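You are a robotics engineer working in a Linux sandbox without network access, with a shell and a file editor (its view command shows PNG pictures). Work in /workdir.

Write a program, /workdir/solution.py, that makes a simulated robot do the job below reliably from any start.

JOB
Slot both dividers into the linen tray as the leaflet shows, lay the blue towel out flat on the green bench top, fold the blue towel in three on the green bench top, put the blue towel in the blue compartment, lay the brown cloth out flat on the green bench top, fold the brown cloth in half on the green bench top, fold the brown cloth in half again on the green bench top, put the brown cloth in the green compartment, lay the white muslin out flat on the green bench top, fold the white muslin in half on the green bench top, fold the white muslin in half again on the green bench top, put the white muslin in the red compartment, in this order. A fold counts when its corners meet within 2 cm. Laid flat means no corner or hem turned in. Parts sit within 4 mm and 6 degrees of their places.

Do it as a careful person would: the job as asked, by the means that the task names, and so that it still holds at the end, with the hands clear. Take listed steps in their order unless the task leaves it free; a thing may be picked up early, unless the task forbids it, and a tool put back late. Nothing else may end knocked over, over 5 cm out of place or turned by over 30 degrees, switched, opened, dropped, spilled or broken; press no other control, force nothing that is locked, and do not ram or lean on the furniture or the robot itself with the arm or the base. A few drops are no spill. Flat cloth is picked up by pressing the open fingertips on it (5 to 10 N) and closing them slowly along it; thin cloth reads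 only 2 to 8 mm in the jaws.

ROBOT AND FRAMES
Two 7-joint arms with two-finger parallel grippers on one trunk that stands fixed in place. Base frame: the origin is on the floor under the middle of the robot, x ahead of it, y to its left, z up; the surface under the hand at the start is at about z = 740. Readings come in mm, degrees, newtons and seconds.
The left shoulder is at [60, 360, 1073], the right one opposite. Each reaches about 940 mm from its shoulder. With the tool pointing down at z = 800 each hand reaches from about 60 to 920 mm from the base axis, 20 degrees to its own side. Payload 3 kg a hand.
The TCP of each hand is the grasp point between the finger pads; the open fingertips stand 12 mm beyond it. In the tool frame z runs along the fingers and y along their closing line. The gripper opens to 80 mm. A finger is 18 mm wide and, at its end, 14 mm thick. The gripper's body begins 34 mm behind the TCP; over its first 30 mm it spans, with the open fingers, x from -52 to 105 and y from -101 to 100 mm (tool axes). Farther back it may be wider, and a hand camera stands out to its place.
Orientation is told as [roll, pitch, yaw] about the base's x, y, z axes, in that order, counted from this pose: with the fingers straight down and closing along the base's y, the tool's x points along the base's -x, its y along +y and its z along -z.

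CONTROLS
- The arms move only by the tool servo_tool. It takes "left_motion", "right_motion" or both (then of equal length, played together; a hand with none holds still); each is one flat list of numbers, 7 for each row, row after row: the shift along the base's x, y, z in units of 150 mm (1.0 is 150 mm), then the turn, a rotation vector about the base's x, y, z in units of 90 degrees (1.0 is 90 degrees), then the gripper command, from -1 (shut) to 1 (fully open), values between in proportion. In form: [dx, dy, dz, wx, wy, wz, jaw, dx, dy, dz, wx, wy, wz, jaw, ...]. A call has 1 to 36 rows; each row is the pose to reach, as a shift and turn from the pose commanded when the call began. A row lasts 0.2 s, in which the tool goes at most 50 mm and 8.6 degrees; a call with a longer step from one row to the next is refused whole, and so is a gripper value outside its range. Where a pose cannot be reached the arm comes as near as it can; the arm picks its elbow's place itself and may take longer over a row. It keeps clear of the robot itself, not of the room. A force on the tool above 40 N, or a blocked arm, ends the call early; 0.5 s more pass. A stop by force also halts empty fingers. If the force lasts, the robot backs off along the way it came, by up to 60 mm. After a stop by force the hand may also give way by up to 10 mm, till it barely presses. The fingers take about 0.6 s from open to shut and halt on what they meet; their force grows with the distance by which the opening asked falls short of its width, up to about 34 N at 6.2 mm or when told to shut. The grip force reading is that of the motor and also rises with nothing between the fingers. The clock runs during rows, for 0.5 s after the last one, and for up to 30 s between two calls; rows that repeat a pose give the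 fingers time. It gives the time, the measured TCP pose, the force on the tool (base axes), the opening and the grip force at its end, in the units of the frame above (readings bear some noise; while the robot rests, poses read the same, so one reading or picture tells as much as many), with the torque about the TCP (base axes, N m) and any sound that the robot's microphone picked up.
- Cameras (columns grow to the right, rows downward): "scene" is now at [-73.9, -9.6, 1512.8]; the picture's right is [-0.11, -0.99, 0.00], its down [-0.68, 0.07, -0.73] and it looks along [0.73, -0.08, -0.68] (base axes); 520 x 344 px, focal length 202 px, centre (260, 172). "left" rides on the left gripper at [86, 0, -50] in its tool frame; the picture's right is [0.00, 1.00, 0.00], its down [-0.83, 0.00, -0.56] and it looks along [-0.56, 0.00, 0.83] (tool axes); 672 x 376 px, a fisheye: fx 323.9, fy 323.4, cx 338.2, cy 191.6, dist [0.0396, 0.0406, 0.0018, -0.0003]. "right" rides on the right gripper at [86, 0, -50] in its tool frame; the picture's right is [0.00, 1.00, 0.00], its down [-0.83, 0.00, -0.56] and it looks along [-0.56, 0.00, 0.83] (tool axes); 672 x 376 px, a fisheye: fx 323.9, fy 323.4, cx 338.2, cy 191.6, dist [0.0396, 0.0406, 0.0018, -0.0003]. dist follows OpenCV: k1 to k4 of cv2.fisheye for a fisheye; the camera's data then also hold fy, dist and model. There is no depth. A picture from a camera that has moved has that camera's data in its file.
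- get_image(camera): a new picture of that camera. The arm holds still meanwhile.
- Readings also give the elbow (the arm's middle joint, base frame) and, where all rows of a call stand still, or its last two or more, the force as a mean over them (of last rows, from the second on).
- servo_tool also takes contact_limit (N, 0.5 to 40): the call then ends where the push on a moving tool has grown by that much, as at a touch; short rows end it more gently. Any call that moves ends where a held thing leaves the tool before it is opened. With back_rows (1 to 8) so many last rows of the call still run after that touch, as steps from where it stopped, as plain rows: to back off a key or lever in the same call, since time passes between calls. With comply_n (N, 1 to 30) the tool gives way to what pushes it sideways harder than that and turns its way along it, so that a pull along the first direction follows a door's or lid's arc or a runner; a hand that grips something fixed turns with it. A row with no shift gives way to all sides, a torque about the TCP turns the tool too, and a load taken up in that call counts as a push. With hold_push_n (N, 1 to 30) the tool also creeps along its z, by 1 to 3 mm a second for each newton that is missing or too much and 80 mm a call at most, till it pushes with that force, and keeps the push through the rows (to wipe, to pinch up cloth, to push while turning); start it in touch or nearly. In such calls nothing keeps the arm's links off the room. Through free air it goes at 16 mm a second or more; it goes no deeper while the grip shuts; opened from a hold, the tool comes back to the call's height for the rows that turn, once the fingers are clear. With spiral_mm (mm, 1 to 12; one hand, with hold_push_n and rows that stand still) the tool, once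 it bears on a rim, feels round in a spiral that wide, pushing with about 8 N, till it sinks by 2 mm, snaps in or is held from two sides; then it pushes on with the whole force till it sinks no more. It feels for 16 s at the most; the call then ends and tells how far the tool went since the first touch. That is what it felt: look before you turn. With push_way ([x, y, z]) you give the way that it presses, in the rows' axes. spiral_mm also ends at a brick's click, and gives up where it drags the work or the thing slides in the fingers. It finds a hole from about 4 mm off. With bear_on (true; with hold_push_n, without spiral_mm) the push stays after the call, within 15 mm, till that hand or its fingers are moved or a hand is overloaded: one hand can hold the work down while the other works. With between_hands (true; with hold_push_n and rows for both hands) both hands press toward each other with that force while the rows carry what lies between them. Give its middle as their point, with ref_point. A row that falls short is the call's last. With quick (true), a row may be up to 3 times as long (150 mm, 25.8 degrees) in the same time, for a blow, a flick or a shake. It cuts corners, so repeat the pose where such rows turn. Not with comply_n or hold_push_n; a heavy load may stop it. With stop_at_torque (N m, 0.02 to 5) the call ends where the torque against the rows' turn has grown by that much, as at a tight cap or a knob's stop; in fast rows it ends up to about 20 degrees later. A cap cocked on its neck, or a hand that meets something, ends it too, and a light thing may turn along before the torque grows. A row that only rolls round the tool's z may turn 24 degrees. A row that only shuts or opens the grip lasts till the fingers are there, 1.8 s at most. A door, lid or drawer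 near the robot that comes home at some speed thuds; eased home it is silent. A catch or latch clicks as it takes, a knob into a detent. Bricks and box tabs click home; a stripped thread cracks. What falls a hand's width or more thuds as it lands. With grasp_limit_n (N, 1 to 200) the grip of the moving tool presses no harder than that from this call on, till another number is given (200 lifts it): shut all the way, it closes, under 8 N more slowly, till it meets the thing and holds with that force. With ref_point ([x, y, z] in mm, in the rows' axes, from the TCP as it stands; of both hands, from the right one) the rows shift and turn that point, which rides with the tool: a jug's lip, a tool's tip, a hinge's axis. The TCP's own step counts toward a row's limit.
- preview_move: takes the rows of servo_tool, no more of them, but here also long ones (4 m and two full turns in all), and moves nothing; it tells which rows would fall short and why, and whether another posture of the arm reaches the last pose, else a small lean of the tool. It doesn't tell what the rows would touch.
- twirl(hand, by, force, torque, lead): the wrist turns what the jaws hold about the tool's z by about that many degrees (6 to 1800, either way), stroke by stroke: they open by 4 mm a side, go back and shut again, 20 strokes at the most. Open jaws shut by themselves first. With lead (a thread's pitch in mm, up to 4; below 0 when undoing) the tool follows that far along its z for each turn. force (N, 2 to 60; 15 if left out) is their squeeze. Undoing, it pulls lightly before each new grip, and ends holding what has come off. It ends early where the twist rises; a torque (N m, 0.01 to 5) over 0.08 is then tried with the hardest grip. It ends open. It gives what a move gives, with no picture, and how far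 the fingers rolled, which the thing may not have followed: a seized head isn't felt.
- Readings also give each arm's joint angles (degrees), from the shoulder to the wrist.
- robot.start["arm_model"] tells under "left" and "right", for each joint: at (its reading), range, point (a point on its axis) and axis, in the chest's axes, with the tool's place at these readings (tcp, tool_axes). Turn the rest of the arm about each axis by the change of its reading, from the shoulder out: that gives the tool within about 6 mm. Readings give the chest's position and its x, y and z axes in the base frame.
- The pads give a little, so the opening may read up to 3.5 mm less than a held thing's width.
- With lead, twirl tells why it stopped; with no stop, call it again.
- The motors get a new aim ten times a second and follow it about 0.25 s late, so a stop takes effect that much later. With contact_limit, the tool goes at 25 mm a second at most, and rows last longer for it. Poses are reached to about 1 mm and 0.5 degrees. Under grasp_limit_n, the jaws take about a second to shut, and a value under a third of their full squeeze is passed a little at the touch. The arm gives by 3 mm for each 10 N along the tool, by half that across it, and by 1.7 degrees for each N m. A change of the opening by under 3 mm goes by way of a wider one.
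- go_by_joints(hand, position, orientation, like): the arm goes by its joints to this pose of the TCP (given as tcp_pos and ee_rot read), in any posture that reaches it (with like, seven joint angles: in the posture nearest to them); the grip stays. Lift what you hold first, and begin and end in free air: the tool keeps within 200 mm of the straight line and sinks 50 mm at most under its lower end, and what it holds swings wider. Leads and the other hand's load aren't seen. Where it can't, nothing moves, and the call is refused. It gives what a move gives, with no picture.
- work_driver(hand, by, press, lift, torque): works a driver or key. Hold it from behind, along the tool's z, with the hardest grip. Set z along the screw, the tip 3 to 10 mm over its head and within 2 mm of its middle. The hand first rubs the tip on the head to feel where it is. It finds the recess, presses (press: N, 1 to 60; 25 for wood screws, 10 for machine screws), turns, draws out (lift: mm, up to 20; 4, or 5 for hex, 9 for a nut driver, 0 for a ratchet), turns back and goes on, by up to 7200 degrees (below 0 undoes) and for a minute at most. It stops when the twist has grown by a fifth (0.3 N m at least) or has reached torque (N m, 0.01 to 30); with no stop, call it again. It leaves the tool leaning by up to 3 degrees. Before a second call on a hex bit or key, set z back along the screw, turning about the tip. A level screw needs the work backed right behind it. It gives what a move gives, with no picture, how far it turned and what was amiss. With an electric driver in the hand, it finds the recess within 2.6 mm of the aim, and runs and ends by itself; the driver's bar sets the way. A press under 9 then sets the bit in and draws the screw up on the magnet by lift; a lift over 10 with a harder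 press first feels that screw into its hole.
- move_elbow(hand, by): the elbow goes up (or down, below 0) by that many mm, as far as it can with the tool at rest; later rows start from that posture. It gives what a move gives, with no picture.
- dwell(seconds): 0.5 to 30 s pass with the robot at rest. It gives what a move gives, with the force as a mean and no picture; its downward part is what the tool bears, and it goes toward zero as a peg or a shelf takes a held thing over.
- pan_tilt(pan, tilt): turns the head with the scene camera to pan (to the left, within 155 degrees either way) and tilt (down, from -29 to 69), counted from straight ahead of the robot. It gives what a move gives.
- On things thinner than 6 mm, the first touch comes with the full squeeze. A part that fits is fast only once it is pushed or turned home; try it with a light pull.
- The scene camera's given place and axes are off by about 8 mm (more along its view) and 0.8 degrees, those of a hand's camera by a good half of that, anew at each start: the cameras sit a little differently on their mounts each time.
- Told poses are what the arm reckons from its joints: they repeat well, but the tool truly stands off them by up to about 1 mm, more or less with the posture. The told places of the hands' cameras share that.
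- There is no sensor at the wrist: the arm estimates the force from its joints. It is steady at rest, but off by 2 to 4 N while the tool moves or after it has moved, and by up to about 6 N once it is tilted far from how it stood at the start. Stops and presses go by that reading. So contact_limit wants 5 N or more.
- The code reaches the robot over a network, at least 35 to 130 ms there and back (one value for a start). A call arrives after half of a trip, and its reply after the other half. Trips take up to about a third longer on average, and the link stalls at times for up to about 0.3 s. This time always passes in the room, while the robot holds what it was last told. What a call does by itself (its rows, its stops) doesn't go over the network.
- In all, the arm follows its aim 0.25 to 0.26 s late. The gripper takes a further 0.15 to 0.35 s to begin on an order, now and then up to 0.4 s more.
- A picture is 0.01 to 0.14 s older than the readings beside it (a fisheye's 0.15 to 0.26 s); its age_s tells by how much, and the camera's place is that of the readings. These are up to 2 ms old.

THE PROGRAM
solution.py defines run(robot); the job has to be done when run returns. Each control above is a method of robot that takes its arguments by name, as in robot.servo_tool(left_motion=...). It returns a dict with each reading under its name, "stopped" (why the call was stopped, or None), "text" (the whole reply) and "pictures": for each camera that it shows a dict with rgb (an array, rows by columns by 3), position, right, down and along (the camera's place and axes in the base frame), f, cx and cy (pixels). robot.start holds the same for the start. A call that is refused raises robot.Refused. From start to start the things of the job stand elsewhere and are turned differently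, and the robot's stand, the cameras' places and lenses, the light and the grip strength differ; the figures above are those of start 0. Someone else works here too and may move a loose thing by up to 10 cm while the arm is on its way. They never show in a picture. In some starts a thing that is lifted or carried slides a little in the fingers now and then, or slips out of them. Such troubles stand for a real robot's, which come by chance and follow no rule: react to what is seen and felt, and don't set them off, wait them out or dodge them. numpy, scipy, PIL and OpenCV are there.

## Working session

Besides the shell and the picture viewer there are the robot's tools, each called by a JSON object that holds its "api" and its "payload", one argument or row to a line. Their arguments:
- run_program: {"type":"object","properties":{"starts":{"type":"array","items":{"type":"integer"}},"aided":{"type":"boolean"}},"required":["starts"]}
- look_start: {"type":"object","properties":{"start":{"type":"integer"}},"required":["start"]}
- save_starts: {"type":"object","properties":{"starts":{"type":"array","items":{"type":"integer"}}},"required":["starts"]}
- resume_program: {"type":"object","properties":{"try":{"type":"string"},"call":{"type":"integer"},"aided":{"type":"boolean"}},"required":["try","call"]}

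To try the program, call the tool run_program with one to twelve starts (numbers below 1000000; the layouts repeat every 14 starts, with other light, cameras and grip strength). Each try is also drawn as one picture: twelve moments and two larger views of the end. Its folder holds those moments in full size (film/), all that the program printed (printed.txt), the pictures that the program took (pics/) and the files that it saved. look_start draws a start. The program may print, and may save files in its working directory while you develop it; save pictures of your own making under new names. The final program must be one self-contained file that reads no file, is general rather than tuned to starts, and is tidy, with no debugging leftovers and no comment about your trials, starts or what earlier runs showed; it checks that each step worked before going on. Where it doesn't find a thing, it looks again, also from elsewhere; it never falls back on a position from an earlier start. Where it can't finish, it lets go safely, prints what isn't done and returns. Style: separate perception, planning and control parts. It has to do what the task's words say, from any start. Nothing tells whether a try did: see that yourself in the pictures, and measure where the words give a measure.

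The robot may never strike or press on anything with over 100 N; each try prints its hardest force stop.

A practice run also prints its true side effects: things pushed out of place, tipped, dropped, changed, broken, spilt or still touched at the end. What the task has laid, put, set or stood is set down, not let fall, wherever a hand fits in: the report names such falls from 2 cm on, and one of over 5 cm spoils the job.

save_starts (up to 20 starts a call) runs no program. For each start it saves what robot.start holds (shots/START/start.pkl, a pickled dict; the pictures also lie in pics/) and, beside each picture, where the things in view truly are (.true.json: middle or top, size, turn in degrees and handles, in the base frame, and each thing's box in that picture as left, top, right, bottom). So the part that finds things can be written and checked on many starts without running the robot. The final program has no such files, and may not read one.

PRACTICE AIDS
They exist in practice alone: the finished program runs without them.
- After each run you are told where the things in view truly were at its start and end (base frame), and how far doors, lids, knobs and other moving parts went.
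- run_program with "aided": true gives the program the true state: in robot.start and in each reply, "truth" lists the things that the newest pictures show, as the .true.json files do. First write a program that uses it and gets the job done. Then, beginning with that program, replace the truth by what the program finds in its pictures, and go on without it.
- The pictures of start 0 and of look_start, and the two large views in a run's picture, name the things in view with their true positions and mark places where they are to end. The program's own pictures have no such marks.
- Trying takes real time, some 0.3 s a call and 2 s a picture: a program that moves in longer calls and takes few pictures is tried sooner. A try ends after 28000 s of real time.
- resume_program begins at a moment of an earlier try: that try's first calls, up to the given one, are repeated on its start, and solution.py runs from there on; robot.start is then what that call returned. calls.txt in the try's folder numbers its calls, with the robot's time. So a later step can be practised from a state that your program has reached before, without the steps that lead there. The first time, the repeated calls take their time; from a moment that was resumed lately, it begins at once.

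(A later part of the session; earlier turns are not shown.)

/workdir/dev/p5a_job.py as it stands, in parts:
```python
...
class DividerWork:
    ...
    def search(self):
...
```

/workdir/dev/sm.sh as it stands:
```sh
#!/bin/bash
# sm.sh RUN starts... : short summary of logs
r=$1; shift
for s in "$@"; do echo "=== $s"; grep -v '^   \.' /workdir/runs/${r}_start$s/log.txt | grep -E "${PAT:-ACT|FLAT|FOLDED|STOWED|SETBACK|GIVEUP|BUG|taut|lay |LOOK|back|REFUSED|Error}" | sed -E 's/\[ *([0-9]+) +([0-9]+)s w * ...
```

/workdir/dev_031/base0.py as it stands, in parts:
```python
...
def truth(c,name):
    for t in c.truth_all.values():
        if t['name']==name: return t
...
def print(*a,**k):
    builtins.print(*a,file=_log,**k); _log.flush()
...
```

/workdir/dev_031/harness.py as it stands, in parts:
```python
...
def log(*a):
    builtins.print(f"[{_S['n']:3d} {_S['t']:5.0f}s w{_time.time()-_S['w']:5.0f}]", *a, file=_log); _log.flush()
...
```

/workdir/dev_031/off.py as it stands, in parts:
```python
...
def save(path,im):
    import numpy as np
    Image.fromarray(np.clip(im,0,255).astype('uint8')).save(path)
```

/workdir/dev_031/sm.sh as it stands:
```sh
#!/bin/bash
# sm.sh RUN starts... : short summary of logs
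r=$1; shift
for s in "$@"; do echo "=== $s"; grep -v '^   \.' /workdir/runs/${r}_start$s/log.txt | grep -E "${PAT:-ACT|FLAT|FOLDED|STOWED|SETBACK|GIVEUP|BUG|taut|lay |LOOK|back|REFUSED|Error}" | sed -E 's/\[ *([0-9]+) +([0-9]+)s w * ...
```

```bash
cd /workdir; grep -v '^   \.' runs/032_start3/log.txt | head -40 | cut -c1-220; python3 dev/t_fold.py 032
```

```text
[  0     0s w    0] LAYOUT 3
[ 19    16s w   38] survey Frame(origin=array([ 757.2, -574.3]), yaw=np.float64(-0.03379545324730359)) Frame(origin=array([540.6, 394.2]), yaw=np.float64(0.04975071953926837)) 0.13785917954971885 [array([ 4.2,  2.8,  0.8
[ 22    23s w   45] rough Frame(origin=array([ 770., -333.]), yaw=np.float64(2.0))
[ 24    26s w   49] tray Frame(origin=array([ 758. , -572.5]), yaw=np.float64(0.10494651208136757)) {'centre': [756.0, -575.0, 760.0], 'yaw': -90.0, 'tilt': 0}
[ 26    28s w   53] fine Frame(origin=array([ 762.3, -334. ]), yaw=np.float64(2.8496684557194008)) {'centre': [763.0, -334.0, 761.0], 'yaw': -87.0, 'tilt': 0}
[ 31    45s w   74] entered [-0.   0.2  0.2]
[ 32    47s w   76] sunk [ 2.9  0.2 14.1]
[ 34    51s w   81] SETBACK the long divider did not find its slots
[ 39    59s w   89] tray Frame(origin=array([ 758.4, -573.9]), yaw=np.float64(0.1148815607998645)) {'centre': [757.0, -575.0, 760.0], 'yaw': -90.0, 'tilt': 0}
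[ 41    61s w   93] rough Frame(origin=array([ 795.5, -333. ]), yaw=np.float64(2.0))
[ 43    64s w   97] tray Frame(origin=array([ 758.7, -574. ]), yaw=np.float64(0.08527688733289317)) {'centre': [757.0, -575.0, 760.0], 'yaw': -90.0, 'tilt': 0}
[ 45    66s w  100] fine Frame(origin=array([ 791.6, -333. ]), yaw=np.float64(2.7268718406845207)) {'centre': [791.0, -333.0, 761.0], 'yaw': -87.0, 'tilt': 0}
[ 50    83s w  117] entered [0.4 0.1 0.7]
[ 51    85s w  119] sunk [3.7 0.  0.2]
[ 56    92s w  126] tray Frame(origin=array([ 763.5, -573. ]), yaw=np.float64(0.4084078500514542)) {'centre': [762.0, -574.0, 760.0], 'yaw': -90.0, 'tilt': 0}
[ 56    92s w  126] SEATED {'centre': [762.0, -573.0, 767.0], 'yaw': -90.0, 'tilt': 0}
[ 59    96s w  132] rough Frame(origin=array([ 890., -213.]), yaw=np.float64(-64.0))
[ 61    99s w  135] tray Frame(origin=array([ 763.2, -572.8]), yaw=np.float64(0.42311034448982743)) {'centre': [762.0, -574.0, 760.0], 'yaw': -90.0, 'tilt': 0}
[ 63   101s w  139] fine Frame(origin=array([ 891.8, -215.8]), yaw=np.float64(-63.2709609779011)) {'centre': [890.0, -216.0, 761.0], 'yaw': 27.0, 'tilt': 0}
[ 68   119s w  154] entered [ 0.3  0.4 -0.5]
[ 69   120s w  156] sunk [ 0.  -2.8  5.5]
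[ 79   135s w  171] tray Frame(origin=array([ 703.3, -752.6]), yaw=np.float64(-4.808652687052185)) {'centre': [701.0, -753.0, 760.0], 'yaw': -95.0, 'tilt': 0}
[ 79   135s w  171] SETBACK the short divider does not sit in its slots
[ 82   138s w  175] tray Frame(origin=array([ 703. , -752.7]), yaw=np.float64(-4.878642659794857)) {'centre': [701.0, -753.0, 760.0], 'yaw': -95.0, 'tilt': 0}
[ 85   142s w  182] rough Frame(origin=array([ 761. , -478.5]), yaw=np.float64(-90.0))
[ 87   145s w  186] tray Frame(origin=array([ 702.8, -752.3]), yaw=np.float64(-4.998634484269816)) {'centre': [701.0, -753.0, 760.0], 'yaw': -95.0, 'tilt': 0}
[ 89   147s w  189] fine Frame(origin=array([ 763.2, -484.7]), yaw=np.float64(-89.63503565308606)) {'centre': [762.0, -486.0, 761.0], 'yaw': 0.0, 'tilt': 0}
[ 94   164s w  213] entered [1.1 0.7 0.3]
[ 95   166s w  216] sunk [ 0.4 -3.1  0.2]
[ 99   171s w  223] tray Frame(origin=array([ 704. , -754.4]), yaw=np.float64(-4.977574154411669)) {'centre': [703.0, -755.0, 760.0], 'yaw': -95.0, 'tilt': 0}
[ 99   171s w  223] SEATED {'centre': [711.0, -665.0, 767.0], 'yaw': -5.0, 'tilt': 0}
[102   174s w  228] LOOK brown area 0.36 [779.1  72.1] yaw 2.3 [179.9 198.5 217.3 144.8] gaps [48.6 31.  25.8  2. ] wavy 82 ([[876, 143, 741], [755, 180, 768], [690, 69, 741], [893, -3, 742]], 0.38, 788.0)
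[102   174s w  228] aside [905.  266.9] None
[102   174s w  228] shove [-97.5 -99.1] 0 {'left': array([732.,  54.])}
[110   186s w  257] LOOK brown area 0.50 [709.3   4.8] yaw 1.7 [141.3 250.4 270.8 215.8] gaps [75.2 18.1 17.7 24.5] wavy 82 ([[815, 91, 741], [684, 130, 741], [587, -33, 741], [813, -125, 742]], 0.53, 777.0)
[113   187s w  261] LOOK brown area 0.50 [709.    4.6] yaw 2.1 [138.1 250.8 271.7 218.7] gaps [76.1 18.5 17.  25.6] wavy 82 ([[815, 91, 741], [684, 130, 741], [587, -33, 741], [813, -125, 742]], 0.53, 777.0)
[113   187s w  261] SETBACK it still lies in the work place
[117   190s w  267] LOOK brown area 0.50 [709.2   4.9] yaw 1.0 [143.8 251.  267.5 215. ] gaps [75.4 18.6 17.2 21.8] wavy 82 ([[815, 91, 741], [684, 130, 741], [587, -33, 741], [813, -125, 742]], 0.53, 777.0)
[117   190s w  267] aside [905. 247.] None
[117   190s w  267] shove [-34.1 -29.5] 0 {'right': array([726., -56.])}
032_start1 brown F1 w [1.8, 1.8] L [-1.  0.  4.] R [ 1. -2.  1.] backmoved [3. 2. 0.] [1. 0. 0.] wid 274 272 clampx [504. 507.] 0.3 0.8 0.3 0.8
032_start1 brown    F2 w [2.1, 2.1] moved [ 8. -1.  2.] [ 4. -1.  4.] still [-2.  0.  0.] [2. 0. 0.] max 9
032_start1 white F1 w [2.1, 1.8] L [ 6.  0. 13.] R [1. 2. 0.] backmoved [1. 1. 0.] [5. 0. 0.] wid 268 270 clampx [515. 506.]  3.1  3.7 -0.6 -0.1
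032_start1 white    F2 w [2.1, 2.1] moved [-4. -2.  5.] [-2. -2.  4.] still [1. 6. 0.] [-1. -6.  0.] max 11
032_start6 brown F1 w [1.8, 1.8] L [ 8. -2.  0.] R [14. -4.  0.] backmoved [1. 1. 0.] [ 0. -2.  0.] wid 272 270 clampx [505. 509.]  2.2  2.4 -4.9 -3.4
032_start6 brown    F2 w [2.4, 2.1] moved [ 14. -24.   3.] [  6. -12.  11.] still [-0. -4.  0.] [0. 4. 0.] max 31
032_start10 brown F1 w [1.6, 1.6] L [-4. -5. 10.] R [-4. -1.  0.] backmoved [5. 2. 0.] [1. 2. 0.] wid 270 274 clampx [503. 512.]  3.9 -0.4 -5.1 -1.4
032_start10 brown    F2 w [2.2, 2.2] moved [8. 6. 4.] [6. 4. 6.] still [-2.  0.  0.] [ 2. -0. -0.] max 13
032_start10 white F1 w [1.6, 1.6] L [10. -5.  0.] R [-2. -3.  1.] backmoved [0. 0. 0.] [ 2. -1.  0.] wid 273 275 clampx [501. 501.]  2.4  2.9  2.4 -0.3
032_start10 white    F2 w [2.2, 2.0] moved [9. 3. 5.] [-6. -3.  4.] still [-6. -7.  0.] [6. 7. 0.] max 19
032_start11 brown F1 w [2.0, 2.0] L [-7. -5.  1.] R [ 4. -6.  0.] backmoved [6. 3. 0.] [0. 1. 0.] wid 274 273 clampx [508. 510.] -3.9 -7.1 -0.7 -0.3
032_start11 brown    F2 w [2.3, 2.3] moved [14.  7. -0.] [ 8. 12.  2.] still [-0.  3.  0.] [ 0. -3. -0.] max 17
032_start11 white F1 w [1.6, 1.6] L [ 4. -2.  1.] R [-4. -6.  3.] backmoved [0. 4. 0.] [1. 0. 0.] wid 275 271 clampx [505. 507.]  3.3  3.2 -0.2  2.7
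032_start11 white    F2 w [2.3, 2.3] moved [18. 14.  2.] [15. 10.  3.] still [-1. -1.  0.] [1. 1. 0.] max 24
032_start12 brown F1 w [1.9, 1.6] L [ -9. -11.  12.] R [ -1. -12.   6.] backmoved [ 8.  1. -1.] [2. 1. 2.] wid 263 262 clampx [517. 510.] -1.4 -2.2 -1.9 -8. 
032_start12 brown    F2 w [2.2, 2.2] moved [28. 12. -4.] [18. 10.  0.] still [-6.  4.  4.] [ 6. -4. -4.] max 36
032_start12 white F1 w [1.9, 1.6] L [ 4. -1.  0.] R [ 2. -1.  0.] backmoved [0. 3. 0.] [2. 1. 0.] wid 275 275 clampx [505. 504.] 2.4 0.8 2.2 0.8
032_start12 white    F2 w [2.2, 2.2] moved [12.  6.  8.] [9. 6. 8.] still [-1. -2.  0.] [1. 2. 0.] max 17
```

```bash
cd /workdir; sed -n '/^\[ 68 /,/^\[ 79 /p' runs/032_start3/log.txt | cut -c1-230; for s in 1 6 10 11 12; do tail -1 runs/032_start$s/log.txt; done; PAT="SETBACK|FLAT|FOLDED|STOWED|SEATED|astray|neat|fetch" W=150 dev/sm.sh 032 1 6 10 11 12 | grep -v SEATED
```

```text
[ 68   119s w  154] entered [ 0.3  0.4 -0.5]
   .  69  120.3 3 {'contact_limit': 8} r[ 762.2 -439.1  784.5][ 0.  0. 90.] F[-0. -1.  2.] w9.0 g33 STOP stopped in row 3 (right hand): the force on the tool changed by as much as was asked; the commanded pose now l
[ 69   120s w  156] sunk [ 0.  -2.8  5.5]
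   .  70  121.7 1  r[ 762.2 -439.1  784.5][ 0.  0. 90.] F[-0. -1.  1.] w36.3 g0 
   .  71  122.9 2  r[ 762.2 -439.3  844.7][ 0.  0. 90.] F[-1. -0. -1.] w36.3 g0 
   .  72  125.6 11 {'quick': True} l[ 569.2  540.5 1131.3][-0. 16. -0.] F[-2.  2. -1.] w80.0 g0 r[ 703.5 -454.1 1014.1][  0.   4. -30.] F[-0. -1. -1.] w80.0 g0 
   .  74  128.6 11 {'quick': True} l[ 569.3  540.5 1131.2][-0. 16. -0.] F[-1.  2. -2.] w80.0 g0 r[ 710.7 -546.9 1069.6][-16.  15. 134.] F[ 0.  0. -0.] w80.0 g0 
   .  75  130.2 5 {'quick': True} l[ 569.2  540.5 1131.3][-0. 16. -0.] F[-1.  2. -1.] w80.0 g0 r[ 712.3 -573.6 1084.1][  0.  29. 180.] F[-2. -0. -0.] w80.0 g0 
   .  77  133.2 11 {'quick': True} l[ 569.1  540.3 1131.4][-0. 16. -0.] F[-2.  1.  0.] w80.0 g0 r[ 705.1 -480.  1028.9][ 1. -4. 15.] F[-2. -1.  1.] w80.0 g0 
   .  78  134.8 5 {'quick': True} l[ 569.2  540.6 1131.3][-0. 16. -0.] F[-1.  2. -1.] w80.0 g0 r[ 704.  -453.9 1014.1][  0.   4. -29.] F[ 0. -0. -1.] w80.0 g0 
[ 79   135s w  171] tray Frame(origin=array([ 703.3, -752.6]), yaw=np.float64(-4.808652687052185)) {'centre': [701.0, -753.0, 760.0], 'yaw': -95.0, 'tilt': 0}
[599  1059s w 2144] END
[590   932s w 1992] END
[560   950s w 1910] END
[606  1007s w 2055] END
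[601   991s w 2205] END
=== 1
222 406s FLAT 4 T0.98
257 465s FOLDED 0.6666666666666666 off [2 -4 -7 -4] [6 4. 4 11] [285, 289, 115, 138, 315, 310]
283 505s FOLDED 1 off [10 6 2 -5] [3 7. 7 4. ] [291, 296, 114, 134, 312, 325]
318 572s STOWED T0.34 [758 -568] [291, 295, 115, 129, 311, 322]
318 572s astray 0 {'red patch': 0, 'green patch': 0, 'bench': 0} 1.2723893450040027
318 572s neat [334. 154.] 1.0149315632013902
410 738s FLAT 2 T1.0
437 777s FOLDED 1 off [0 0 0 0] [3 3 5 4] [272, 274, 2, 4, 274, 272]
471 834s FOLDED 1 off [0. 2 -0. 2] [5 3 6. 5] [5, 9, 4, 3, 6, 7]
507 900s STOWED T0.26 [849 -385] [9, 9, 3, 2, 10, 7]
507 900s astray 16 {'red patch': 0, 'bench': 16} 1.02557641572747
507 900s neat [142. 142.] 1.0015869867089864
539 958s FLAT 1 T0.96
566 999s FOLDED 1 off [3 3 -0 -0] [6 5 6. 6] [270, 268, 14, 2, 270, 268]
592 1044s FOLDED 1 off [5 -0 -5 5] [6 3 1 3] [10, 6, 11, 2, 7, 9]
=== 6
185 321s FLAT 1 T1.0
203 351s FOLDED 0.6666666666666666 off [3 -3 -6 -0] [4 5 1 4. ] [294, 297, 139, 141, 326, 328]
229 391s FOLDED 1 off [4 7 1. 5] [5 4 4 3] [295, 298, 136, 139, 326, 327]
264 458s STOWED T0.34 [758 -717] [289, 285, 122, 136, 310, 320]
264 458s astray 0 {'red patch': 0, 'green patch': 0, 'bench': 0} 1.1324368797593436
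264 458s neat [154. 334.] 0.9426082899136792
387 677s FLAT 3 T0.98
414 720s FOLDED 1 off [2 2 -4 -3] [5 5 2 5] [8, 15, 272, 270, 275, 268]
449 777s FOLDED 1 off [-3 2 16 8] [4 2 5 19] [9, 16, 24, 20, 31, 14]
484 844s STOWED T0.26 [849 -534] [9, 10, 27, 22, 29, 21]
484 844s astray 0 {'red patch': 0, 'bench': 0} 0.9417836872544114
484 844s neat [142. 140.] 0.981086732974624
495 854s fetch [] T0.45
504 861s SETBACK it is not to be seen on the bench
516 871s fetch [] T0.45
525 878s SETBACK it is not to be seen on the bench
537 887s fetch [] T0.45
546 894s SETBACK it is not to be seen on the bench
558 904s fetch [] T0.45
567 911s SETBACK it is not to be seen on the bench
579 921s fetch [] T0.45
=== 10
129 211s FLAT 1 T0.99
155 256s FOLDED 0.6666666666666666 off [5 -7 -5 -2. ] [5 4 2 2] [293, 291, 147, 141, 331, 321]
182 298s FOLDED 1 off [2 5 2 6] [4 2. 4 5] [293, 295, 132, 139, 324, 323]
217 365s STOWED T0.34 [759 -669] [293, 295, 125, 135, 321, 322]
217 365s astray 0 {'red patch': 0, 'green patch': 0, 'bench': 0} 1.2037583046702118
217 365s neat [334. 154.] 0.9949455535666683
300 509s FLAT 2 T0.98
327 550s FOLDED 1 off [3 -0 -5 -1] [4 5 3 2] [274, 270, 4, 12, 275, 269]
362 606s FOLDED 1 off [0 2 7 0] [3 5 9 3] [8, 13, 4, 5, 10, 10]
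397 669s STOWED T0.27 [850 -487] [13, 16, 4, 3, 16, 12]
397 669s astray 0 {'red patch': 0, 'bench': 0} 1.0037591116189086
397 669s neat [142 143] 0.9738874598389204
461 788s FLAT 1 T1.0
488 828s FOLDED 1 off [2 2 2 -0] [3 6 3 5] [11, 4, 275, 273, 270, 278]
522 885s FOLDED 1 off [4 5 -1 0] [6 6 13 0] [18, 16, 16, 19, 6, 7]
558 947s STOWED T0.24 [667 -487] [17, 17, 13, 23, 10, 8]
558 947s astray 0 {'green patch': 0, 'bench': 0} 0.886263523140502
558 947s neat [128 145] 0.9524165215340722
=== 11
68 102s SETBACK it still lies in the work place
162 264s FLAT 3 T0.96
197 321s FOLDED 0.6666666666666666 off [3 -5 -11 -2] [4 5 0 4] [289, 284, 143, 145, 327, 315]
223 360s FOLDED 1 off [8. 2 0 6] [7 4 2 4] [290, 295, 132, 130, 322, 319]
258 426s STOWED T0.34 [758 -670] [289, 294, 116, 131, 317, 317]
258 426s astray 0 {'red patch': 0, 'green patch': 0, 'bench': 0} 1.247402600616662
258 426s neat [334. 154.] 1.0123652662444027
318 522s FLAT 0 T0.97
352 571s FOLDED 1 off [-3 -7 -0 -0] [3 3 2 2] [7, 9, 273, 274, 279, 268]
386 625s FOLDED 1 off [4 4 4 2. ] [4 5 11 3] [8, 6, 17, 16, 17, 13]
422 691s STOWED T0.27 [850. -488] [5, 6, 20, 16, 21, 15]
422 691s astray 0 {'red patch': 0, 'bench': 0} 1.0521528422624449
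422 691s neat [146 147] 0.9595274094830449
507 842s FLAT 3 T0.98
534 883s FOLDED 1 off [3 3 -0 2] [3 6 2 5] [5, 8, 271, 275, 269, 277]
569 941s FOLDED 1 off [2 8 10 3] [5 5 14. 3] [3, 5, 17, 24, 20, 21]
604 1004s STOWED T0.24 [666 -488. ] [1, 4, 23, 26, 23, 27]
604 1004s astray 380 {'green patch': 0, 'bench': 380} 0.8197228958930047
604 1004s neat [128. 148.] 0.9294765729558352
=== 12
34 50s SETBACK the long divider did not find its slots
178 302s FLAT 2 T0.98
205 347s FOLDED 0.6666666666666666 off [8 -10. -8 13. ] [9 2 2 1] [293, 289, 171, 131, 353, 298]
231 387s FOLDED 1 off [14 5 -1 4] [14 5 6 1] [294, 293, 110, 133, 325, 310]
267 452s STOWED T0.33 [771 -716] [293, 266, 49, 135, 282, 298]
267 452s astray 0 {'red patch': 0, 'green patch': 0, 'bench': 0} 1.1171912737023868
267 452s neat [334. 154.] 0.9498409403832488
344 573s FLAT 3 T0.94
370 611s FOLDED 1 off [-1 -2 -1 -8. ] [1 4 2 3] [263, 262, 19, 13, 274, 251]
405 669s FOLDED 1 off [4. 8 17 -6. ] [2 2 19 5. ] [36, 20, 17, 11, 28, 25]
440 732s STOWED T0.26 [862 -533] [40, 25, 15, 10, 33, 30]
440 732s astray 0 {'red patch': 0, 'bench': 0} 0.9656069037929905
440 732s neat [140 152] 0.9038650588105285
503 832s FLAT 1 T1.0
530 873s FOLDED 1 off [2 0 2 0] [4 5 5 4] [4, 2, 275, 275, 274, 276]
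564 926s FOLDED 1 off [4 3 3. 3] [6 5 11 3] [4, 3, 12, 17, 15, 14]
599 988s STOWED T0.21 [680 -533] [2, 3, 16, 20, 18, 18]
599 988s astray 0 {'green patch': 0, 'bench': 0} 0.7336275657087573
599 988s neat [110. 144.] 0.9472224850125512
```

```bash
cd /workdir; cat dev/bycall.py | head -20; python3 dev/bycall.py 4 0.55 032_start3:60,73,76,79; cp v/m.png v/m1.png; ls runs/032_start3/ runs/032_start3/film | head -30
```

```text
# bycall.py cols scale run:call,call ... -> v/m.png   (log call numbers of get_image; optional crop x0,y0,x1,y1 as run:calls:crop)
__name__='x'
exec(open('/workdir/dev/t_seg.py').read())
cols,sc=int(sys.argv[1]),float(sys.argv[2]); ims=[]
for spec in sys.argv[3:]:
    run,calls,*crop=spec.split(':'); es=load_run('/workdir/runs/'+run)[3]
    for c in calls.split(','):
        e=[e for e in es if e['call']==int(c)][0]; im=Image.open(e['file']).convert('RGB')
        if crop: im=im.crop(tuple(map(int,crop[0].split(','))))
        k=sc*672/im.width; im=np.array(im.resize((int(im.width*k),int(im.height*k)),Image.LANCZOS)); cv2.putText(im,f'{run[-7:]} {c}',(2,12),0,0.4,(255,0,0),1); ims.append(im)
H=max(i.shape[0] for i in ims); W=max(i.shape[1] for i in ims)
ims=[np.pad(i,((0,H-i.shape[0]),(0,W-i.shape[1]),(0,0))) for i in ims]; ims+=[0*ims[0]]*(-len(ims)%cols)
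save('/workdir/v/m.png',np.vstack([np.hstack(ims[i:i+cols]) for i in range(0,len(ims),cols)]))
runs/032_start3/:
cal.pkl
calls.txt
film
film.png
log.txt
pics
printed.txt
solution.py
truth.txt

runs/032_start3/film:
00_0s.png
01_21s.png
02_31s.png
03_51s.png
04_69s.png
05_83s.png
06_104s.png
07_119s.png
08_140s.png
09_174s.png
10_194s.png
11_221s.pngTraceback (most recent call last):
  File "/workdir/dev/bycall.py", line 8, in <module>
    e=[e for e in es if e['call']==int(c)][0]; im=Image.open(e['file']).convert('RGB')
      ~~~~~~~~~~~~~~~~~~~~~~~~~~~~~~~~~~~~^^^
IndexError: list index out of range
```

View /workdir/runs/032_start3/film.png

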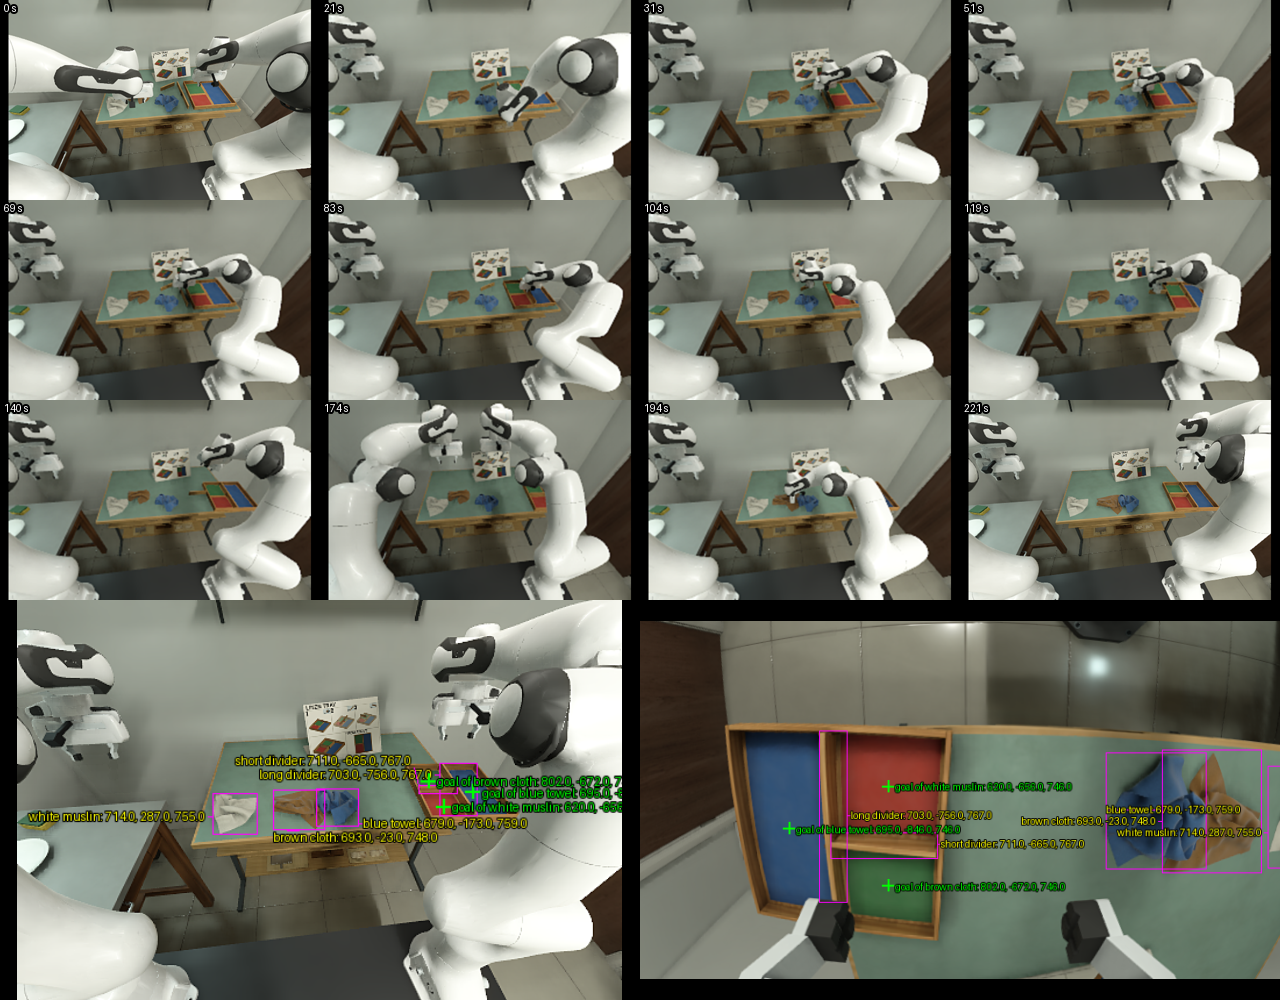

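```bash
cd /workdir; sed -n '/^\[ 61 /,/^\[ 68 /p' runs/032_start3/log.txt | cut -c1-200; echo; sed -n '/^\[ 63 /,/^\[ 68 /p' runs/032_start13/log.txt | head -0; grep -n "fine" runs/032_start13/log.txt | cut -c1-150;  awk '{print $1,$2}' runs/032_start3/truth.txt | sed -n '14,26p' | tr '\n' ' '; for r in 023 030 031 032; do for d in runs/${r}_start*; do grep -h "\] tray " $d/log.txt | sed -E "s/.*'centre': \[([-0-9.]+), ([-0-9.]+).*/\1 \2/" | awk -v d=$d 'NR==1{x=$1;y=$2}{e=sqrt(($1-x)^2+($2-y)^2); if(e>m)m=e} END{if(m>20)print d, m}'; done; done
```

```text
[ 61    99s w  135] tray Frame(origin=array([ 763.2, -572.8]), yaw=np.float64(0.42311034448982743)) {'centre': [762.0, -574.0, 760.0], 'yaw': -90.0, 'tilt': 0}
   .  62  100.9 6 {'quick': True} l[ 569.8  540.5 1131.2][-0. 16. -0.] F[ 0.  2. -1.] w80.0 g0 r[ 839.3 -213.   894.8][  0.  29. 180.] F[-1. -2. -1.] w80.0 g0 
[ 63   101s w  139] fine Frame(origin=array([ 891.8, -215.8]), yaw=np.float64(-63.2709609779011)) {'centre': [890.0, -216.0, 761.0], 'yaw': 27.0, 'tilt': 0}
   .  64  104.0 8 {'quick': True} l[ 569.4  540.7 1131.2][-0. 16. -0.] F[-2.  2. -1.] w80.0 g0 r[ 861.2 -180.6  821.4][-12.   0. 117.] F[-2.  0.  0.] w42.1 g0 
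   .  65  106.8 4 {'contact_limit': 15} r[ 871.9 -176.1  773.1][-12.   0. 117.] F[-1.  0.  1.] w42.1 g0 
   .  66  108.2 1  r[ 871.9 -176.2  773. ][-12.   0. 117.] F[-1.  0.  1.] w9.4 g33 
   .  67  110.9 10  r[ 762.1 -433.2  839.5][ 0. -3. 90.] F[-0.  0. -1.] w9.0 g33 
   .  68  118.7 35 {'contact_limit': 14} r[ 762.5 -438.9  800.5][-0. -0. 90.] F[-1. -1. -2.] w9.0 g33 
[ 68   119s w  154] entered [ 0.3  0.4 -0.5]

16:[ 26    30s w   56] fine Frame(origin=array([ 758.7, -342.4]), yaw=np.float64(4.60425194626637)) {'centre': [759.0, -340.0, 761.0], 'yaw': -85.0, '
37:[ 44    66s w   99] fine Frame(origin=array([ 910.3, -214.9]), yaw=np.float64(55.271112537732826)) {'centre': [911.0, -213.0, 761.0], 'yaw': -35.0,
24 right 26 right 39 right 41 right 43 right 45 right 56 right 59 right 61 right 63 right 73 right 76 right 79 right runs/023_start0 26.0768
runs/023_start9 21.0238
runs/032_start0 23.0217
runs/032_start3 187.641
```

```bash
cd /workdir; python3 - <<'EOF'
from PIL import Image
import glob
fs=sorted(glob.glob('runs/032_start3/film/*.png'))
ims=[Image.open(f) for f in fs[6:9]]; print(ims[0].size)
W,H=ims[0].size
o=Image.new('RGB',(3*620,500))
for i,im in enumerate(ims): o.paste(im.crop((int(W*.45),int(H*.18),int(W*.85),int(H*.68))).resize((620,500),Image.LANCZOS),(620*i,0))
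o.resize((1395,375)).save('v/m.png')
EOF
```

```text
(640, 400)
```

View /workdir/v/m.png

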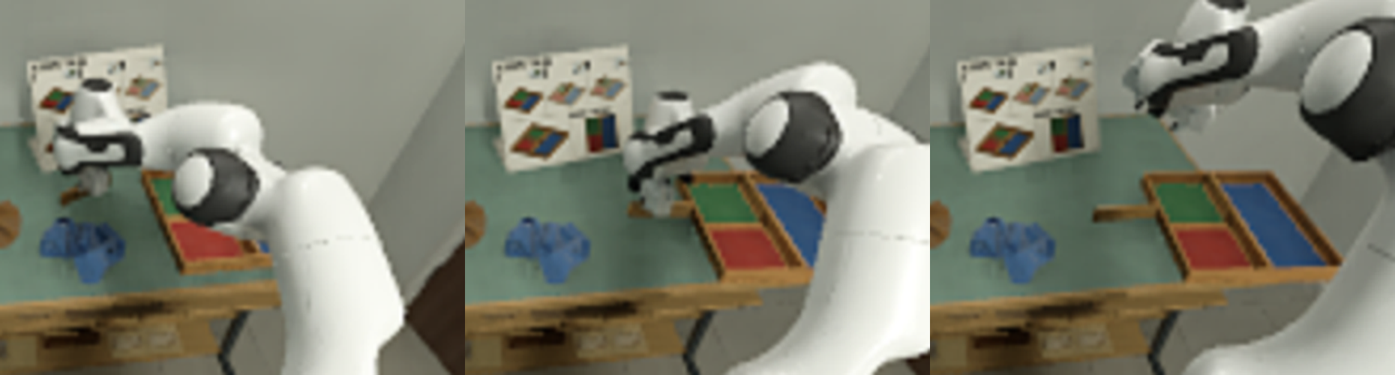

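```bash
cd /workdir; for d in runs/0{11,12,15,23,30,31,32}_start*; do [ -f $d/log.txt ] || continue; n=$(grep -c "entered" $d/log.txt); a=$(grep "STOP" $d/log.txt | grep -i "left the\|slid\|slip" | awk '{print $2":"$3"s"}' | tr '\n' ' '); b=$(grep "SETBACK.*divider" $d/log.txt | sed -E 's/.*SETBACK the //' | cut -c1-22 | tr '\n' ';'); [ -n "$a$b" ] && echo "$d ent$n | $a | $b"; done; echo; ls -d runs/0{11,12,15,23,30,31,32}_start* | wc -l; grep -h "entered" runs/*/log.txt | wc -l; grep -h "STOP" runs/031_start[34]/log.txt | grep -i "left the" | cut -c1-260
```

```text
runs/012_start0 ent0 |  | short divider did not ;short divider is no lo;short divider is no lo;short divider is no lo;
runs/012_start2 ent0 | 45:51.4s  | long divider is no lon;long divider is no lon;long divider is no lon;long divider is no lon;short divider does not;short divider is no lo;short divider is no lo;short divider is no lo;short divider is no lo;
runs/012_start3 ent0 | 24:31.6s  | 
runs/012_start4 ent0 |  | long divider did not f;
runs/015_start1 ent5 | 64:136.0s  | long divider did not f;long divider did not f;long divider did not f;
runs/015_start2 ent3 |  | long divider did not f;long divider does not ;
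runs/015_start3 ent5 |  | long divider did not f;long divider did not f;short divider did not ;
runs/023_start0 ent4 |  | long divider did not f;long divider did not f;
runs/023_start2 ent2 |  | long divider does not ;long divider is no lon;long divider is no lon;long divider is no lon;long divider is no lon;
runs/023_start3 ent3 |  | short divider did not ;
runs/023_start7 ent3 |  | short divider did not ;
runs/023_start8 ent3 |  | long divider does not ;short divider did not ;
runs/023_start9 ent5 |  | long divider did not f;long divider did not f;long divider did not f;long divider does not ;long divider is no lon;
runs/030_start0 ent3 |  | long divider did not f;
runs/030_start8 ent3 |  | short divider did not ;
runs/030_start9 ent3 |  | long divider did not f;
runs/031_start1 ent2 | 395:687.7s  | 
runs/031_start10 ent3 | 307:543.8s  | short divider did not ;
runs/031_start3 ent2 | 49:74.5s  | short divider did not ;short divider is no lo;short divider is no lo;short divider is no lo;short divider is no lo;
runs/031_start4 ent2 | 68:110.2s  | short divider did not ;short divider is no lo;short divider is no lo;fingers missed the sho;
runs/031_start9 ent3 |  | long divider did not f;
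runs/032_start0 ent4 |  | long divider did not f;long divider did not f;
runs/032_start10 ent2 | 315:536.4s  | 
runs/032_start12 ent3 |  | long divider did not f;
runs/032_start3 ent4 |  | long divider did not f;short divider does not;

76
129
   .  49   74.5 35 {'contact_limit': 14} r[ 760.4 -433.3  839.7][-0. -3. 90.] F[ 0. -0. -0.] w0.0 g26 STOP stopped in row 1 (right hand): the held thing left the tool; the commanded pose is now the measured one
   .  68  110.2 14  r[ 765.7 -443.   838.2][ -1.  -2. 114.] F[-2.  0. -0.] w0.0 g30 STOP stopped in row 12 (right hand): the held thing left the tool; the commanded pose is now the measured one
```

```bash
cd /workdir; cat > dev/t_over.py <<'EOF'
import re,sys,glob,numpy as np,ast
np.set_printoptions(precision=0,suppress=True,linewidth=220)
def K(l): return np.array(ast.literal_eval(re.search(r'\((\[\[.*?\]\]),',l).group(1)),float)
for run in sys.argv[1:]:
  for d in sorted(glob.glob(f'/workdir/runs/{run}_start*')):
    L=[l for l in open(d+'/log.txt') if not l.startswith('   .')]; col=None; nf=0
    for i,l in enumerate(L):
        if 'FLAT' in l: nf=0
        if 'LOOK' in l: col=l.split('LOOK ')[1].split()[0]
        if '] clamped' in l: c=K(l)
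        if '] back ' in l: back=l; b=K(l)
        if '] overT' in l:
            nf+=1; o=K(l); tcp=np.array([[float(x) for x in m.split(',')] for m in re.findall(r'array\(\[([^\]]*)\]\)',L[i-1])][::2])
            nxt=[m for m in L[i:] if 'LOOK' in m][0]; f=K(nxt)
            mv=np.argsort(c[:,0])[:2]; st=np.argsort(c[:,0])[2:]
            if col=='blue' and nf==2: mv=np.array([k for k in range(4) if o[k,2]>750][:2] or mv); st=np.array([k for k in range(4) if k not in mv])
            mv=mv[np.argsort(-c[mv,1])]; st=st[np.argsort(-c[st,1])]
            m=re.search(r'back \[([^\]]*)\] (None|\[\[.*?\]\])',back); dead=np.array(m.group(1).split(),float); seen=ast.literal_eval(m.group(2))
            T=tcp[:,:2].mean(0)
            print(d[-7:].replace('start',''),col[:2],nf,'clampx',c[mv,0],'| mid: dead-true',dead-b[st,:2].mean(0),'seen-true',seen and np.mean(seen,0)-b[st,:2].mean(0),'z',b[st,2]-741,'| still moved',(o[st]-b[st])[:,:2].mean(0),(f[st]-o[st])[:,:2].mean(0),'| hem-tcp over',(o[mv,:2].mean(0)-T),'end',f[mv,0]-T[0],f[mv,1].mean().round()-T[1].round(),'| err',(f[mv]-f[st])[:,:2].mean(0))
EOF
python3 dev/t_over.py 032 | sed 's/\.\([] ]\)/\1/g; s/  */ /g; s/\[ /[/g' | sort -k2,3 -s | awk '{k=($2=="bl"?"a":"b") $3; print k, $0}' | sort -s -k1,1 | cut -d' ' -f2-
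```

```text
_1 bl 1 clampx [504 506] | mid: dead-true [16 -2] seen-true [11 4] z [26 0] | still moved [0 0] [0 0] | hem-tcp over [6 -2] end [30 24] -3.0 | err [-126 0]
10 bl 1 clampx [513 505] | mid: dead-true [2 14] seen-true [-3 2] z [4 0] | still moved [0 0] [0 0] | hem-tcp over [3 2] end [22 24] 2.0 | err [-144 6]
11 bl 1 clampx [511 510] | mid: dead-true [1 -3] seen-true [2 1] z [3 2] | still moved [0 0] [0 0] | hem-tcp over [3 0] end [21 19] 5.0 | err [-144 8]
12 bl 1 clampx [515 504] | mid: dead-true [3 6] seen-true [-13 7] z [5 6] | still moved [2 0] [0 0] | hem-tcp over [3 2] end [7 46] 13.0 | err [-149 22]
_6 bl 1 clampx [508 507] | mid: dead-true [2 1] seen-true [-1 -1] z [0 6] | still moved [0 0] [0 0] | hem-tcp over [4 -1] end [28 24] 0.0 | err [-140 -0]
_1 bl 2 clampx [753] | mid: dead-true [96 53] seen-true [87 53] z [7 0 4] | still moved [5 -0] [0 0] | hem-tcp over [19 137] end [32] 146.0 | err [76 199]
10 bl 2 clampx [617 623] | mid: dead-true [8 -1] seen-true [-1 -0] z [4 0] | still moved [1 0] [1 0] | hem-tcp over [-93 -0] end [-93 -95] 1.0 | err [-136 0]
11 bl 2 clampx [621 623] | mid: dead-true [5 2] seen-true [1 2] z [2 2] | still moved [2 0] [0 0] | hem-tcp over [-93 2] end [-93 -91] -1.0 | err [-131 2]
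12 bl 2 clampx [588 633] | mid: dead-true [12 5] seen-true [6 -0] z [5 6] | still moved [4 -1] [1 1] | hem-tcp over [-84 10] end [-76 -93] 11.0 | err [-122 10]
_6 bl 2 clampx [630 631] | mid: dead-true [9 -4] seen-true [0 -1] z [0 6] | still moved [1 0] [1 -2] | hem-tcp over [-98 -3] end [-100 -95] -5.0 | err [-138 -4]
_1 br 1 clampx [504 507] | mid: dead-true [7 -1] seen-true [-0 1] z [0 0] | still moved [2 0] [0 0] | hem-tcp over [5 -2] end [23 24] -1.0 | err [0 -1]
10 br 1 clampx [503 512] | mid: dead-true [5 -14] seen-true [-1 0] z [0 0] | still moved [2 2] [1 0] | hem-tcp over [3 -1] end [19 23] -1.0 | err [-4 -3]
11 br 1 clampx [508 510] | mid: dead-true [9 -15] seen-true [2 -2] z [0 0] | still moved [3 2] [0 0] | hem-tcp over [3 1] end [20 21] -2.0 | err [-2 -6]
12 br 1 clampx [517 510] | mid: dead-true [7 -10] seen-true [1 -3] z [2 0] | still moved [4 2] [1 -0] | hem-tcp over [1 -7] end [17 23] -8.0 | err [-5 -12]
_6 br 1 clampx [505 509] | mid: dead-true [9 -10] seen-true [4 -1] z [0 0] | still moved [1 0] [-0 -1] | hem-tcp over [5 -0] end [24 33] -2.0 | err [11 -3]
_1 wh 1 clampx [515 506] | mid: dead-true [9 7] seen-true [3 1] z [0 0] | still moved [2 -0] [1 1] | hem-tcp over [2 -5] end [24 26] 0.0 | err [4 1]
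10 wh 1 clampx [501 501] | mid: dead-true [8 -2] seen-true [-0 -1] z [0 0] | still moved [1 -0] [0 0] | hem-tcp over [6 -1] end [30 24] -3.0 | err [4 -4]
11 wh 1 clampx [505 507] | mid: dead-true [4 -0] seen-true [-2 -0] z [0 0] | still moved [0 0] [0 2] | hem-tcp over [4 -1] end [25 22] -1.0 | err [0 -4]
12 wh 1 clampx [505 504] | mid: dead-true [6 -4] seen-true [0 -1] z [0 0] | still moved [1 0] [0 2] | hem-tcp over [5 -2] end [24 26] 2.0 | err [3 -1]
_1 br 2 clampx [504 508] | mid: dead-true [5 68] seen-true [2 72] z [4 0] | still moved [0 0] [0 0] | hem-tcp over [4 -69] end [32 29] -68.0 | err [6 -1]
10 br 2 clampx [503 506] | mid: dead-true [8 72] seen-true [3 66] z [9 0] | still moved [0 0] [0 -0] | hem-tcp over [3 -68] end [29 26] -68.0 | err [7 6]
11 br 2 clampx [507 500] | mid: dead-true [8 71] seen-true [1 63] z [1 0] | still moved [1 0] [0 0] | hem-tcp over [6 -65] end [30 36] -61.0 | err [12 10]
12 br 2 clampx [508 499] | mid: dead-true [18 77] seen-true [12 65] z [10 0] | still moved [0 0] [0 0] | hem-tcp over [6 -68] end [29 39] -65.0 | err [23 12]
_6 br 2 clampx [508 501] | mid: dead-true [10 44] seen-true [1 59] z [0 0] | still moved [1 0] [0 -0] | hem-tcp over [5 -58] end [25 33] -62.0 | err [10 -18]
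_1 wh 2 clampx [512 513] | mid: dead-true [3 66] seen-true [6 67] z [0 12] | still moved [0 -1] [0 -2] | hem-tcp over [2 -70] end [22 24] -70.0 | err [-3 -2]
10 wh 2 clampx [500 512] | mid: dead-true [8 67] seen-true [4 57] z [0 0] | still moved [0 0] [0 0] | hem-tcp over [3 -70] end [30 15] -66.0 | err [2 0]
11 wh 2 clampx [500 505] | mid: dead-true [10 79] seen-true [2 62] z [0 2] | still moved [1 2] [0 -0] | hem-tcp over [7 -68] end [38 34] -65.0 | err [16 12]
12 wh 2 clampx [506 503] | mid: dead-true [8 71] seen-true [4 60] z [0 0] | still moved [0 0] [0 0] | hem-tcp over [6 -66] end [29 32] -65.0 | err [10 6]
```

```bash
cd /workdir; python3 - <<'EOF'
import json
last=None
for l in open('runs/032_start6/truth.txt'):
    n,c,j=l.split(' ',2); t=json.loads(j).get('white muslin')
    if t and (last is None or max(abs(a-b) for p,q in zip(t['own_corners'],last) for a,b in zip(p,q))>15): print(n,c,[[int(x) for x in p] for p in t['own_corners']]); last=t['own_corners']
EOF
PAT="aside|LOOK|ACT|shove|taut|lay |SETB" W=150 dev/sm.sh 032 6 | sed -n '1,8p'; PAT="aside|LOOK|ACT|shove|taut|lay |SETB" W=150 dev/sm.sh 032 6 | awk '$1>264 && $1<345'
```

```text
2 left [[780, 300, 741], [715, 338, 741], [590, 276, 741], [794, 214, 741]]
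286 left [[725, -96, 741], [650, -217, 752], [626, -82, 744], [734, 46, 752]]
300 left [[877, 97, 741], [785, -43, 741], [787, 137, 741], [680, 54, 754]]
308 left [[796, 147, 741], [768, -16, 741], [702, 153, 741], [622, 33, 758]]
323 left [[816, 165, 741], [783, -11, 741], [718, 153, 741], [665, 27, 757]]
338 left [[820, 55, 771], [773, -73, 741], [747, 120, 742], [621, 25, 746]]
346 left [[826, 75, 769], [785, -58, 741], [744, 134, 742], [630, 22, 751]]
354 left [[569, 46, 765], [686, -8, 741], [498, -24, 724], [579, -158, 753]]
362 left [[579, -193, 764], [644, -78, 741], [640, -273, 742], [785, -208, 753]]
378 left [[479, -133, 634], [625, -79, 742], [525, -179, 670], [592, -229, 757]]
386 left [[550, 29, 1], [662, -31, 2], [648, -127, 1], [438, -178, 9]]
=== 6
57 93s  0.33 [736. -3] yaw -7 [178 203 220. 74] gaps [0 25 32 5] wavy 31 T0.36
57 93s aside [905. 224] {'left': [(([682., 62.]), np.float64(7.499999999999999)), (([819, 168]), np.float64(7.499999999999999)), (([853, 297]), np.flo
68 111s  0.56 [848 208] yaw 6 [83 242 294. 291. ] gaps [34. 18 13 41] wavy 58 T0.59
74 115s  0.29 [725 275] yaw 28 [163. 190 88 235] gaps [18 33 33 22. ] wavy 39 T0.32
77 118s  0.24 [662 -227] yaw 9 [212 187 213 156] gaps [69 26 20 32. ] wavy 75 T0.25
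78 118s ACT 0.22 ('turn', -34, ([48, 175]))
78 118s shove [48 175] -35 {'right': ([666., -250.])}
270 463s  0.29 [719 275] yaw 26 [153 193 85 237] gaps [17 32 29 21] wavy 33 T0.32
276 467s  0.56 [844. 206] yaw 7 [70 246 297 304] gaps [14 28 13 44] wavy 60 T0.59
276 467s ACT 0.13 ('drag', 2)
287 490s  0.41 [734. -73] yaw -32 [276 205 342 79] gaps [8 1 102 11] wavy 49 T0.43
288 490s ACT 0.41 ('pair', [2, None], -1.0)
294 502s taut 253 [2, 3] T0.38
294 502s lay True -1 658
301 514s  0.63 [703. -94] yaw -31 [302 112. 260 263] gaps [17 7 10 9] wavy 31 T0.64
301 514s ACT 0.44 ('turn', 33, ([6, 7]))
301 514s shove [6 7] 33 {'left': ([710, 14]), 'right': ([705, -169])}
309 528s  0.64 [712 -90] yaw -5 [290 139 240 264] gaps [22 7 8 1] wavy 19 T0.67
310 528s ACT 0.52 ('pair', [1, None], 1.0)
317 544s taut 222 [2, 2] T0.57
317 544s lay True 1 830
324 557s  0.83 [745 -75] yaw 2 [261 242 255 259] gaps [13 3 7 11] wavy 27 T0.85
325 557s ACT 0.92 ('pair', [2, 3], -1.0)
332 574s taut 232 [2, 2] T0.75
332 574s lay True -1 609
339 586s  0.89 [700 -78. ] yaw -4 [269 263 262 251] gaps [9 4 12 5] wavy 7 T0.91
339 586s ACT iron -5 doubt 27
```

```bash
cd /workdir; cat > dev/t_flat.py <<'EOF'
import re,sys,glob
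for run in sys.argv[1:]:
  for d in sorted(glob.glob(f'/workdir/runs/{run}_start*'),key=lambda d:int(d.split('start')[1])):
    out=[]; t0=None; seq=''; col=''
    for l in open(d+'/log.txt'):
        if l.startswith('   .') or not l.startswith('['): continue
        t=int(re.match(r'\[ *\d+ +(\d+)s',l).group(1))
        if 'SEATED' in l or 'STOWED' in l or 'FOLDED' in l: t0=t; seq=''
        if 'LOOK' in l: col=l.split('LOOK ')[1][:2]
        if '] ACT' in l: seq+={'turn':'t','drag':'D','pair':'P','iron':'i','stroke':'s'}[re.search('turn|drag|pair|iron|stroke',l).group(0)]
        if '] SETBACK' in l: seq+='!'
        if '] FLAT' in l: out.append(f'{col} {t-t0} {seq}'); seq=''
        if 'TIMEUP' in l and seq: out.append(f'{col} >{t-t0} {seq}')
    print(d[-11:].split('/')[-1],' | '.join(out))
EOF
python3 dev/t_flat.py 031 032; grep -n -A16 "def set_aside" dev_031/p5b_cloth.py; python3 dev/seq.py v/m.png 260 0.42 '032_start10:0~3' '032_start12:0~3' '032_start1:0~3' '032_start11:0~6' 2>&1 | tail -2; cat dev/seq.py | head -20
```

```text
031_start0 bl 208 PPtPPPi | br 176 DDDPPPi | wh 68 DPi
031_start1 bl 96 PP | br 210 DPtPtPtPi | wh >224 DPPPDPPtP
031_start2 bl 166 PPPPs | br 201 DPPtPiis | wh >141 DPPii
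031_start3 
031_start4 
031_start5 bl 204 tPtDPPi | br 374 DPPPDPPPPPPii
031_start6 bl 111 PP | br 197 DDtPPiis | wh 87 DPi
031_start7 bl 350 PPtPiPiPiPittPi | br 190 DPPPPi
031_start8 bl 122 PPi | br 128 DPPPi | wh 109 DPi
031_start9 bl 87 PP | br 127 DPtPi | wh 99 DPPi
031_start10 bl 171 PPi | br 288 DPtPPDDDPPii | wh >24 D
031_start11 bl 130 PPP | br 507 DPPttDPPPDPPPDPPii
032_start0 
032_start1 bl 314 PPtiitiPPs | br 166 DPPii | wh 58 DP
032_start2 
032_start3 
032_start4 
032_start5 
032_start6 bl 231 tDtPPii | br 219 DPtPPiii
032_start7 
032_start10 bl 123 tDPi | br 144 DPPii | wh 119 DPii
032_start11 bl 177 !PttPPs | br 96 tii | wh 151 DPtPPi
032_start12 bl 179 PiPi | br 121 DPPP | wh 100 DtPis
032_start13 
56:    def set_aside(self, x):
57-        """If the cloth lies in the work place, carry it to the bench's left end."""
58-        arms, outline = self.arms, self.look()
59-        if outline.rim[:, 1].min() > self.middle_y + 190:
60-            return
61-        spots = (outline.foothold(np.zeros(2)), outline.foothold(np.array([-0.7, 0.7])))
62-        pinch = best_pinch([o for xy in spots for o in pinch_options("left", xy, 0.0, 60.0, play=90)], 0.0)
63-        if pinch is None:
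64-            raise GiveUp("it lies out of reach")
65-        self.hands.pinch({"left": pinch}, outline.middle, 14.0)
66-        goal = np.array([x, self.place.bench.origin[1] - 120])
67-        marks = ((pinch.xy, 260), (goal - [40, 0], 260), (goal, 45))
68-        arms.go({"left": [arms.pose["left"].shifted(up=60)]
69-                 + [reaching("left", Pose(at_height(xy, BENCH_Z + up), opening=0.0)) for xy, up in marks]})
70-        self.hands.release(["left"], 60.0)
71-        if self.look().rim[:, 1].min() < self.middle_y + 150:
72-            raise Setback("it still lies in the work place")
# seq.py out colour|auto half scale run... : one row per run, the overview pictures
__name__='x'
exec(open('/workdir/dev/t_seg.py').read())
out,half,sc=sys.argv[1],float(sys.argv[2]),float(sys.argv[3]); rows=[]
import re
for spec in sys.argv[4:]:
    run,_,sl=spec.partition(':'); run='runs/'+run
    tray,bench,cams,es=load_run(run); r=[]
    L={int(m.group(1)):m.group(2) for m in re.finditer(r'^\[ *(\d+) [^\]]*\] (?:LOOK|FOLD\d) (\w+)',open(run+'/log.txt').read(),re.M)}
    P=[(a,b) for a,b in overview_pairs(es) if b['call'] in L]
    if sl: P=eval('P['+sl.replace('~',':')+']')
    for a,b in P:
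        c=[c for c in CLOTHS if c.colour==L[b['call']]][0]; V=[view_of(e,cams) for e in (a,b)]; o=find_cloth(V,c.colour,tray,bench)
        im=draw(o,V[0] if o.middle[1]>0 else V[1],b['truth'].get(c.name),half,sc,tips=[t for t in o.tips() if t.angle<140]); cv2.putText(im,f"{run[-8:]} {b['call']}",(2,10),0,0.35,(0,0,0),1); r.append(im)
    rows.append(np.hstack(r))
W=max(r.shape[1] for r in rows); save(out,np.vstack([np.pad(r,((0,2),(0,W-r.shape[1]),(0,0))) for r in rows]))
```

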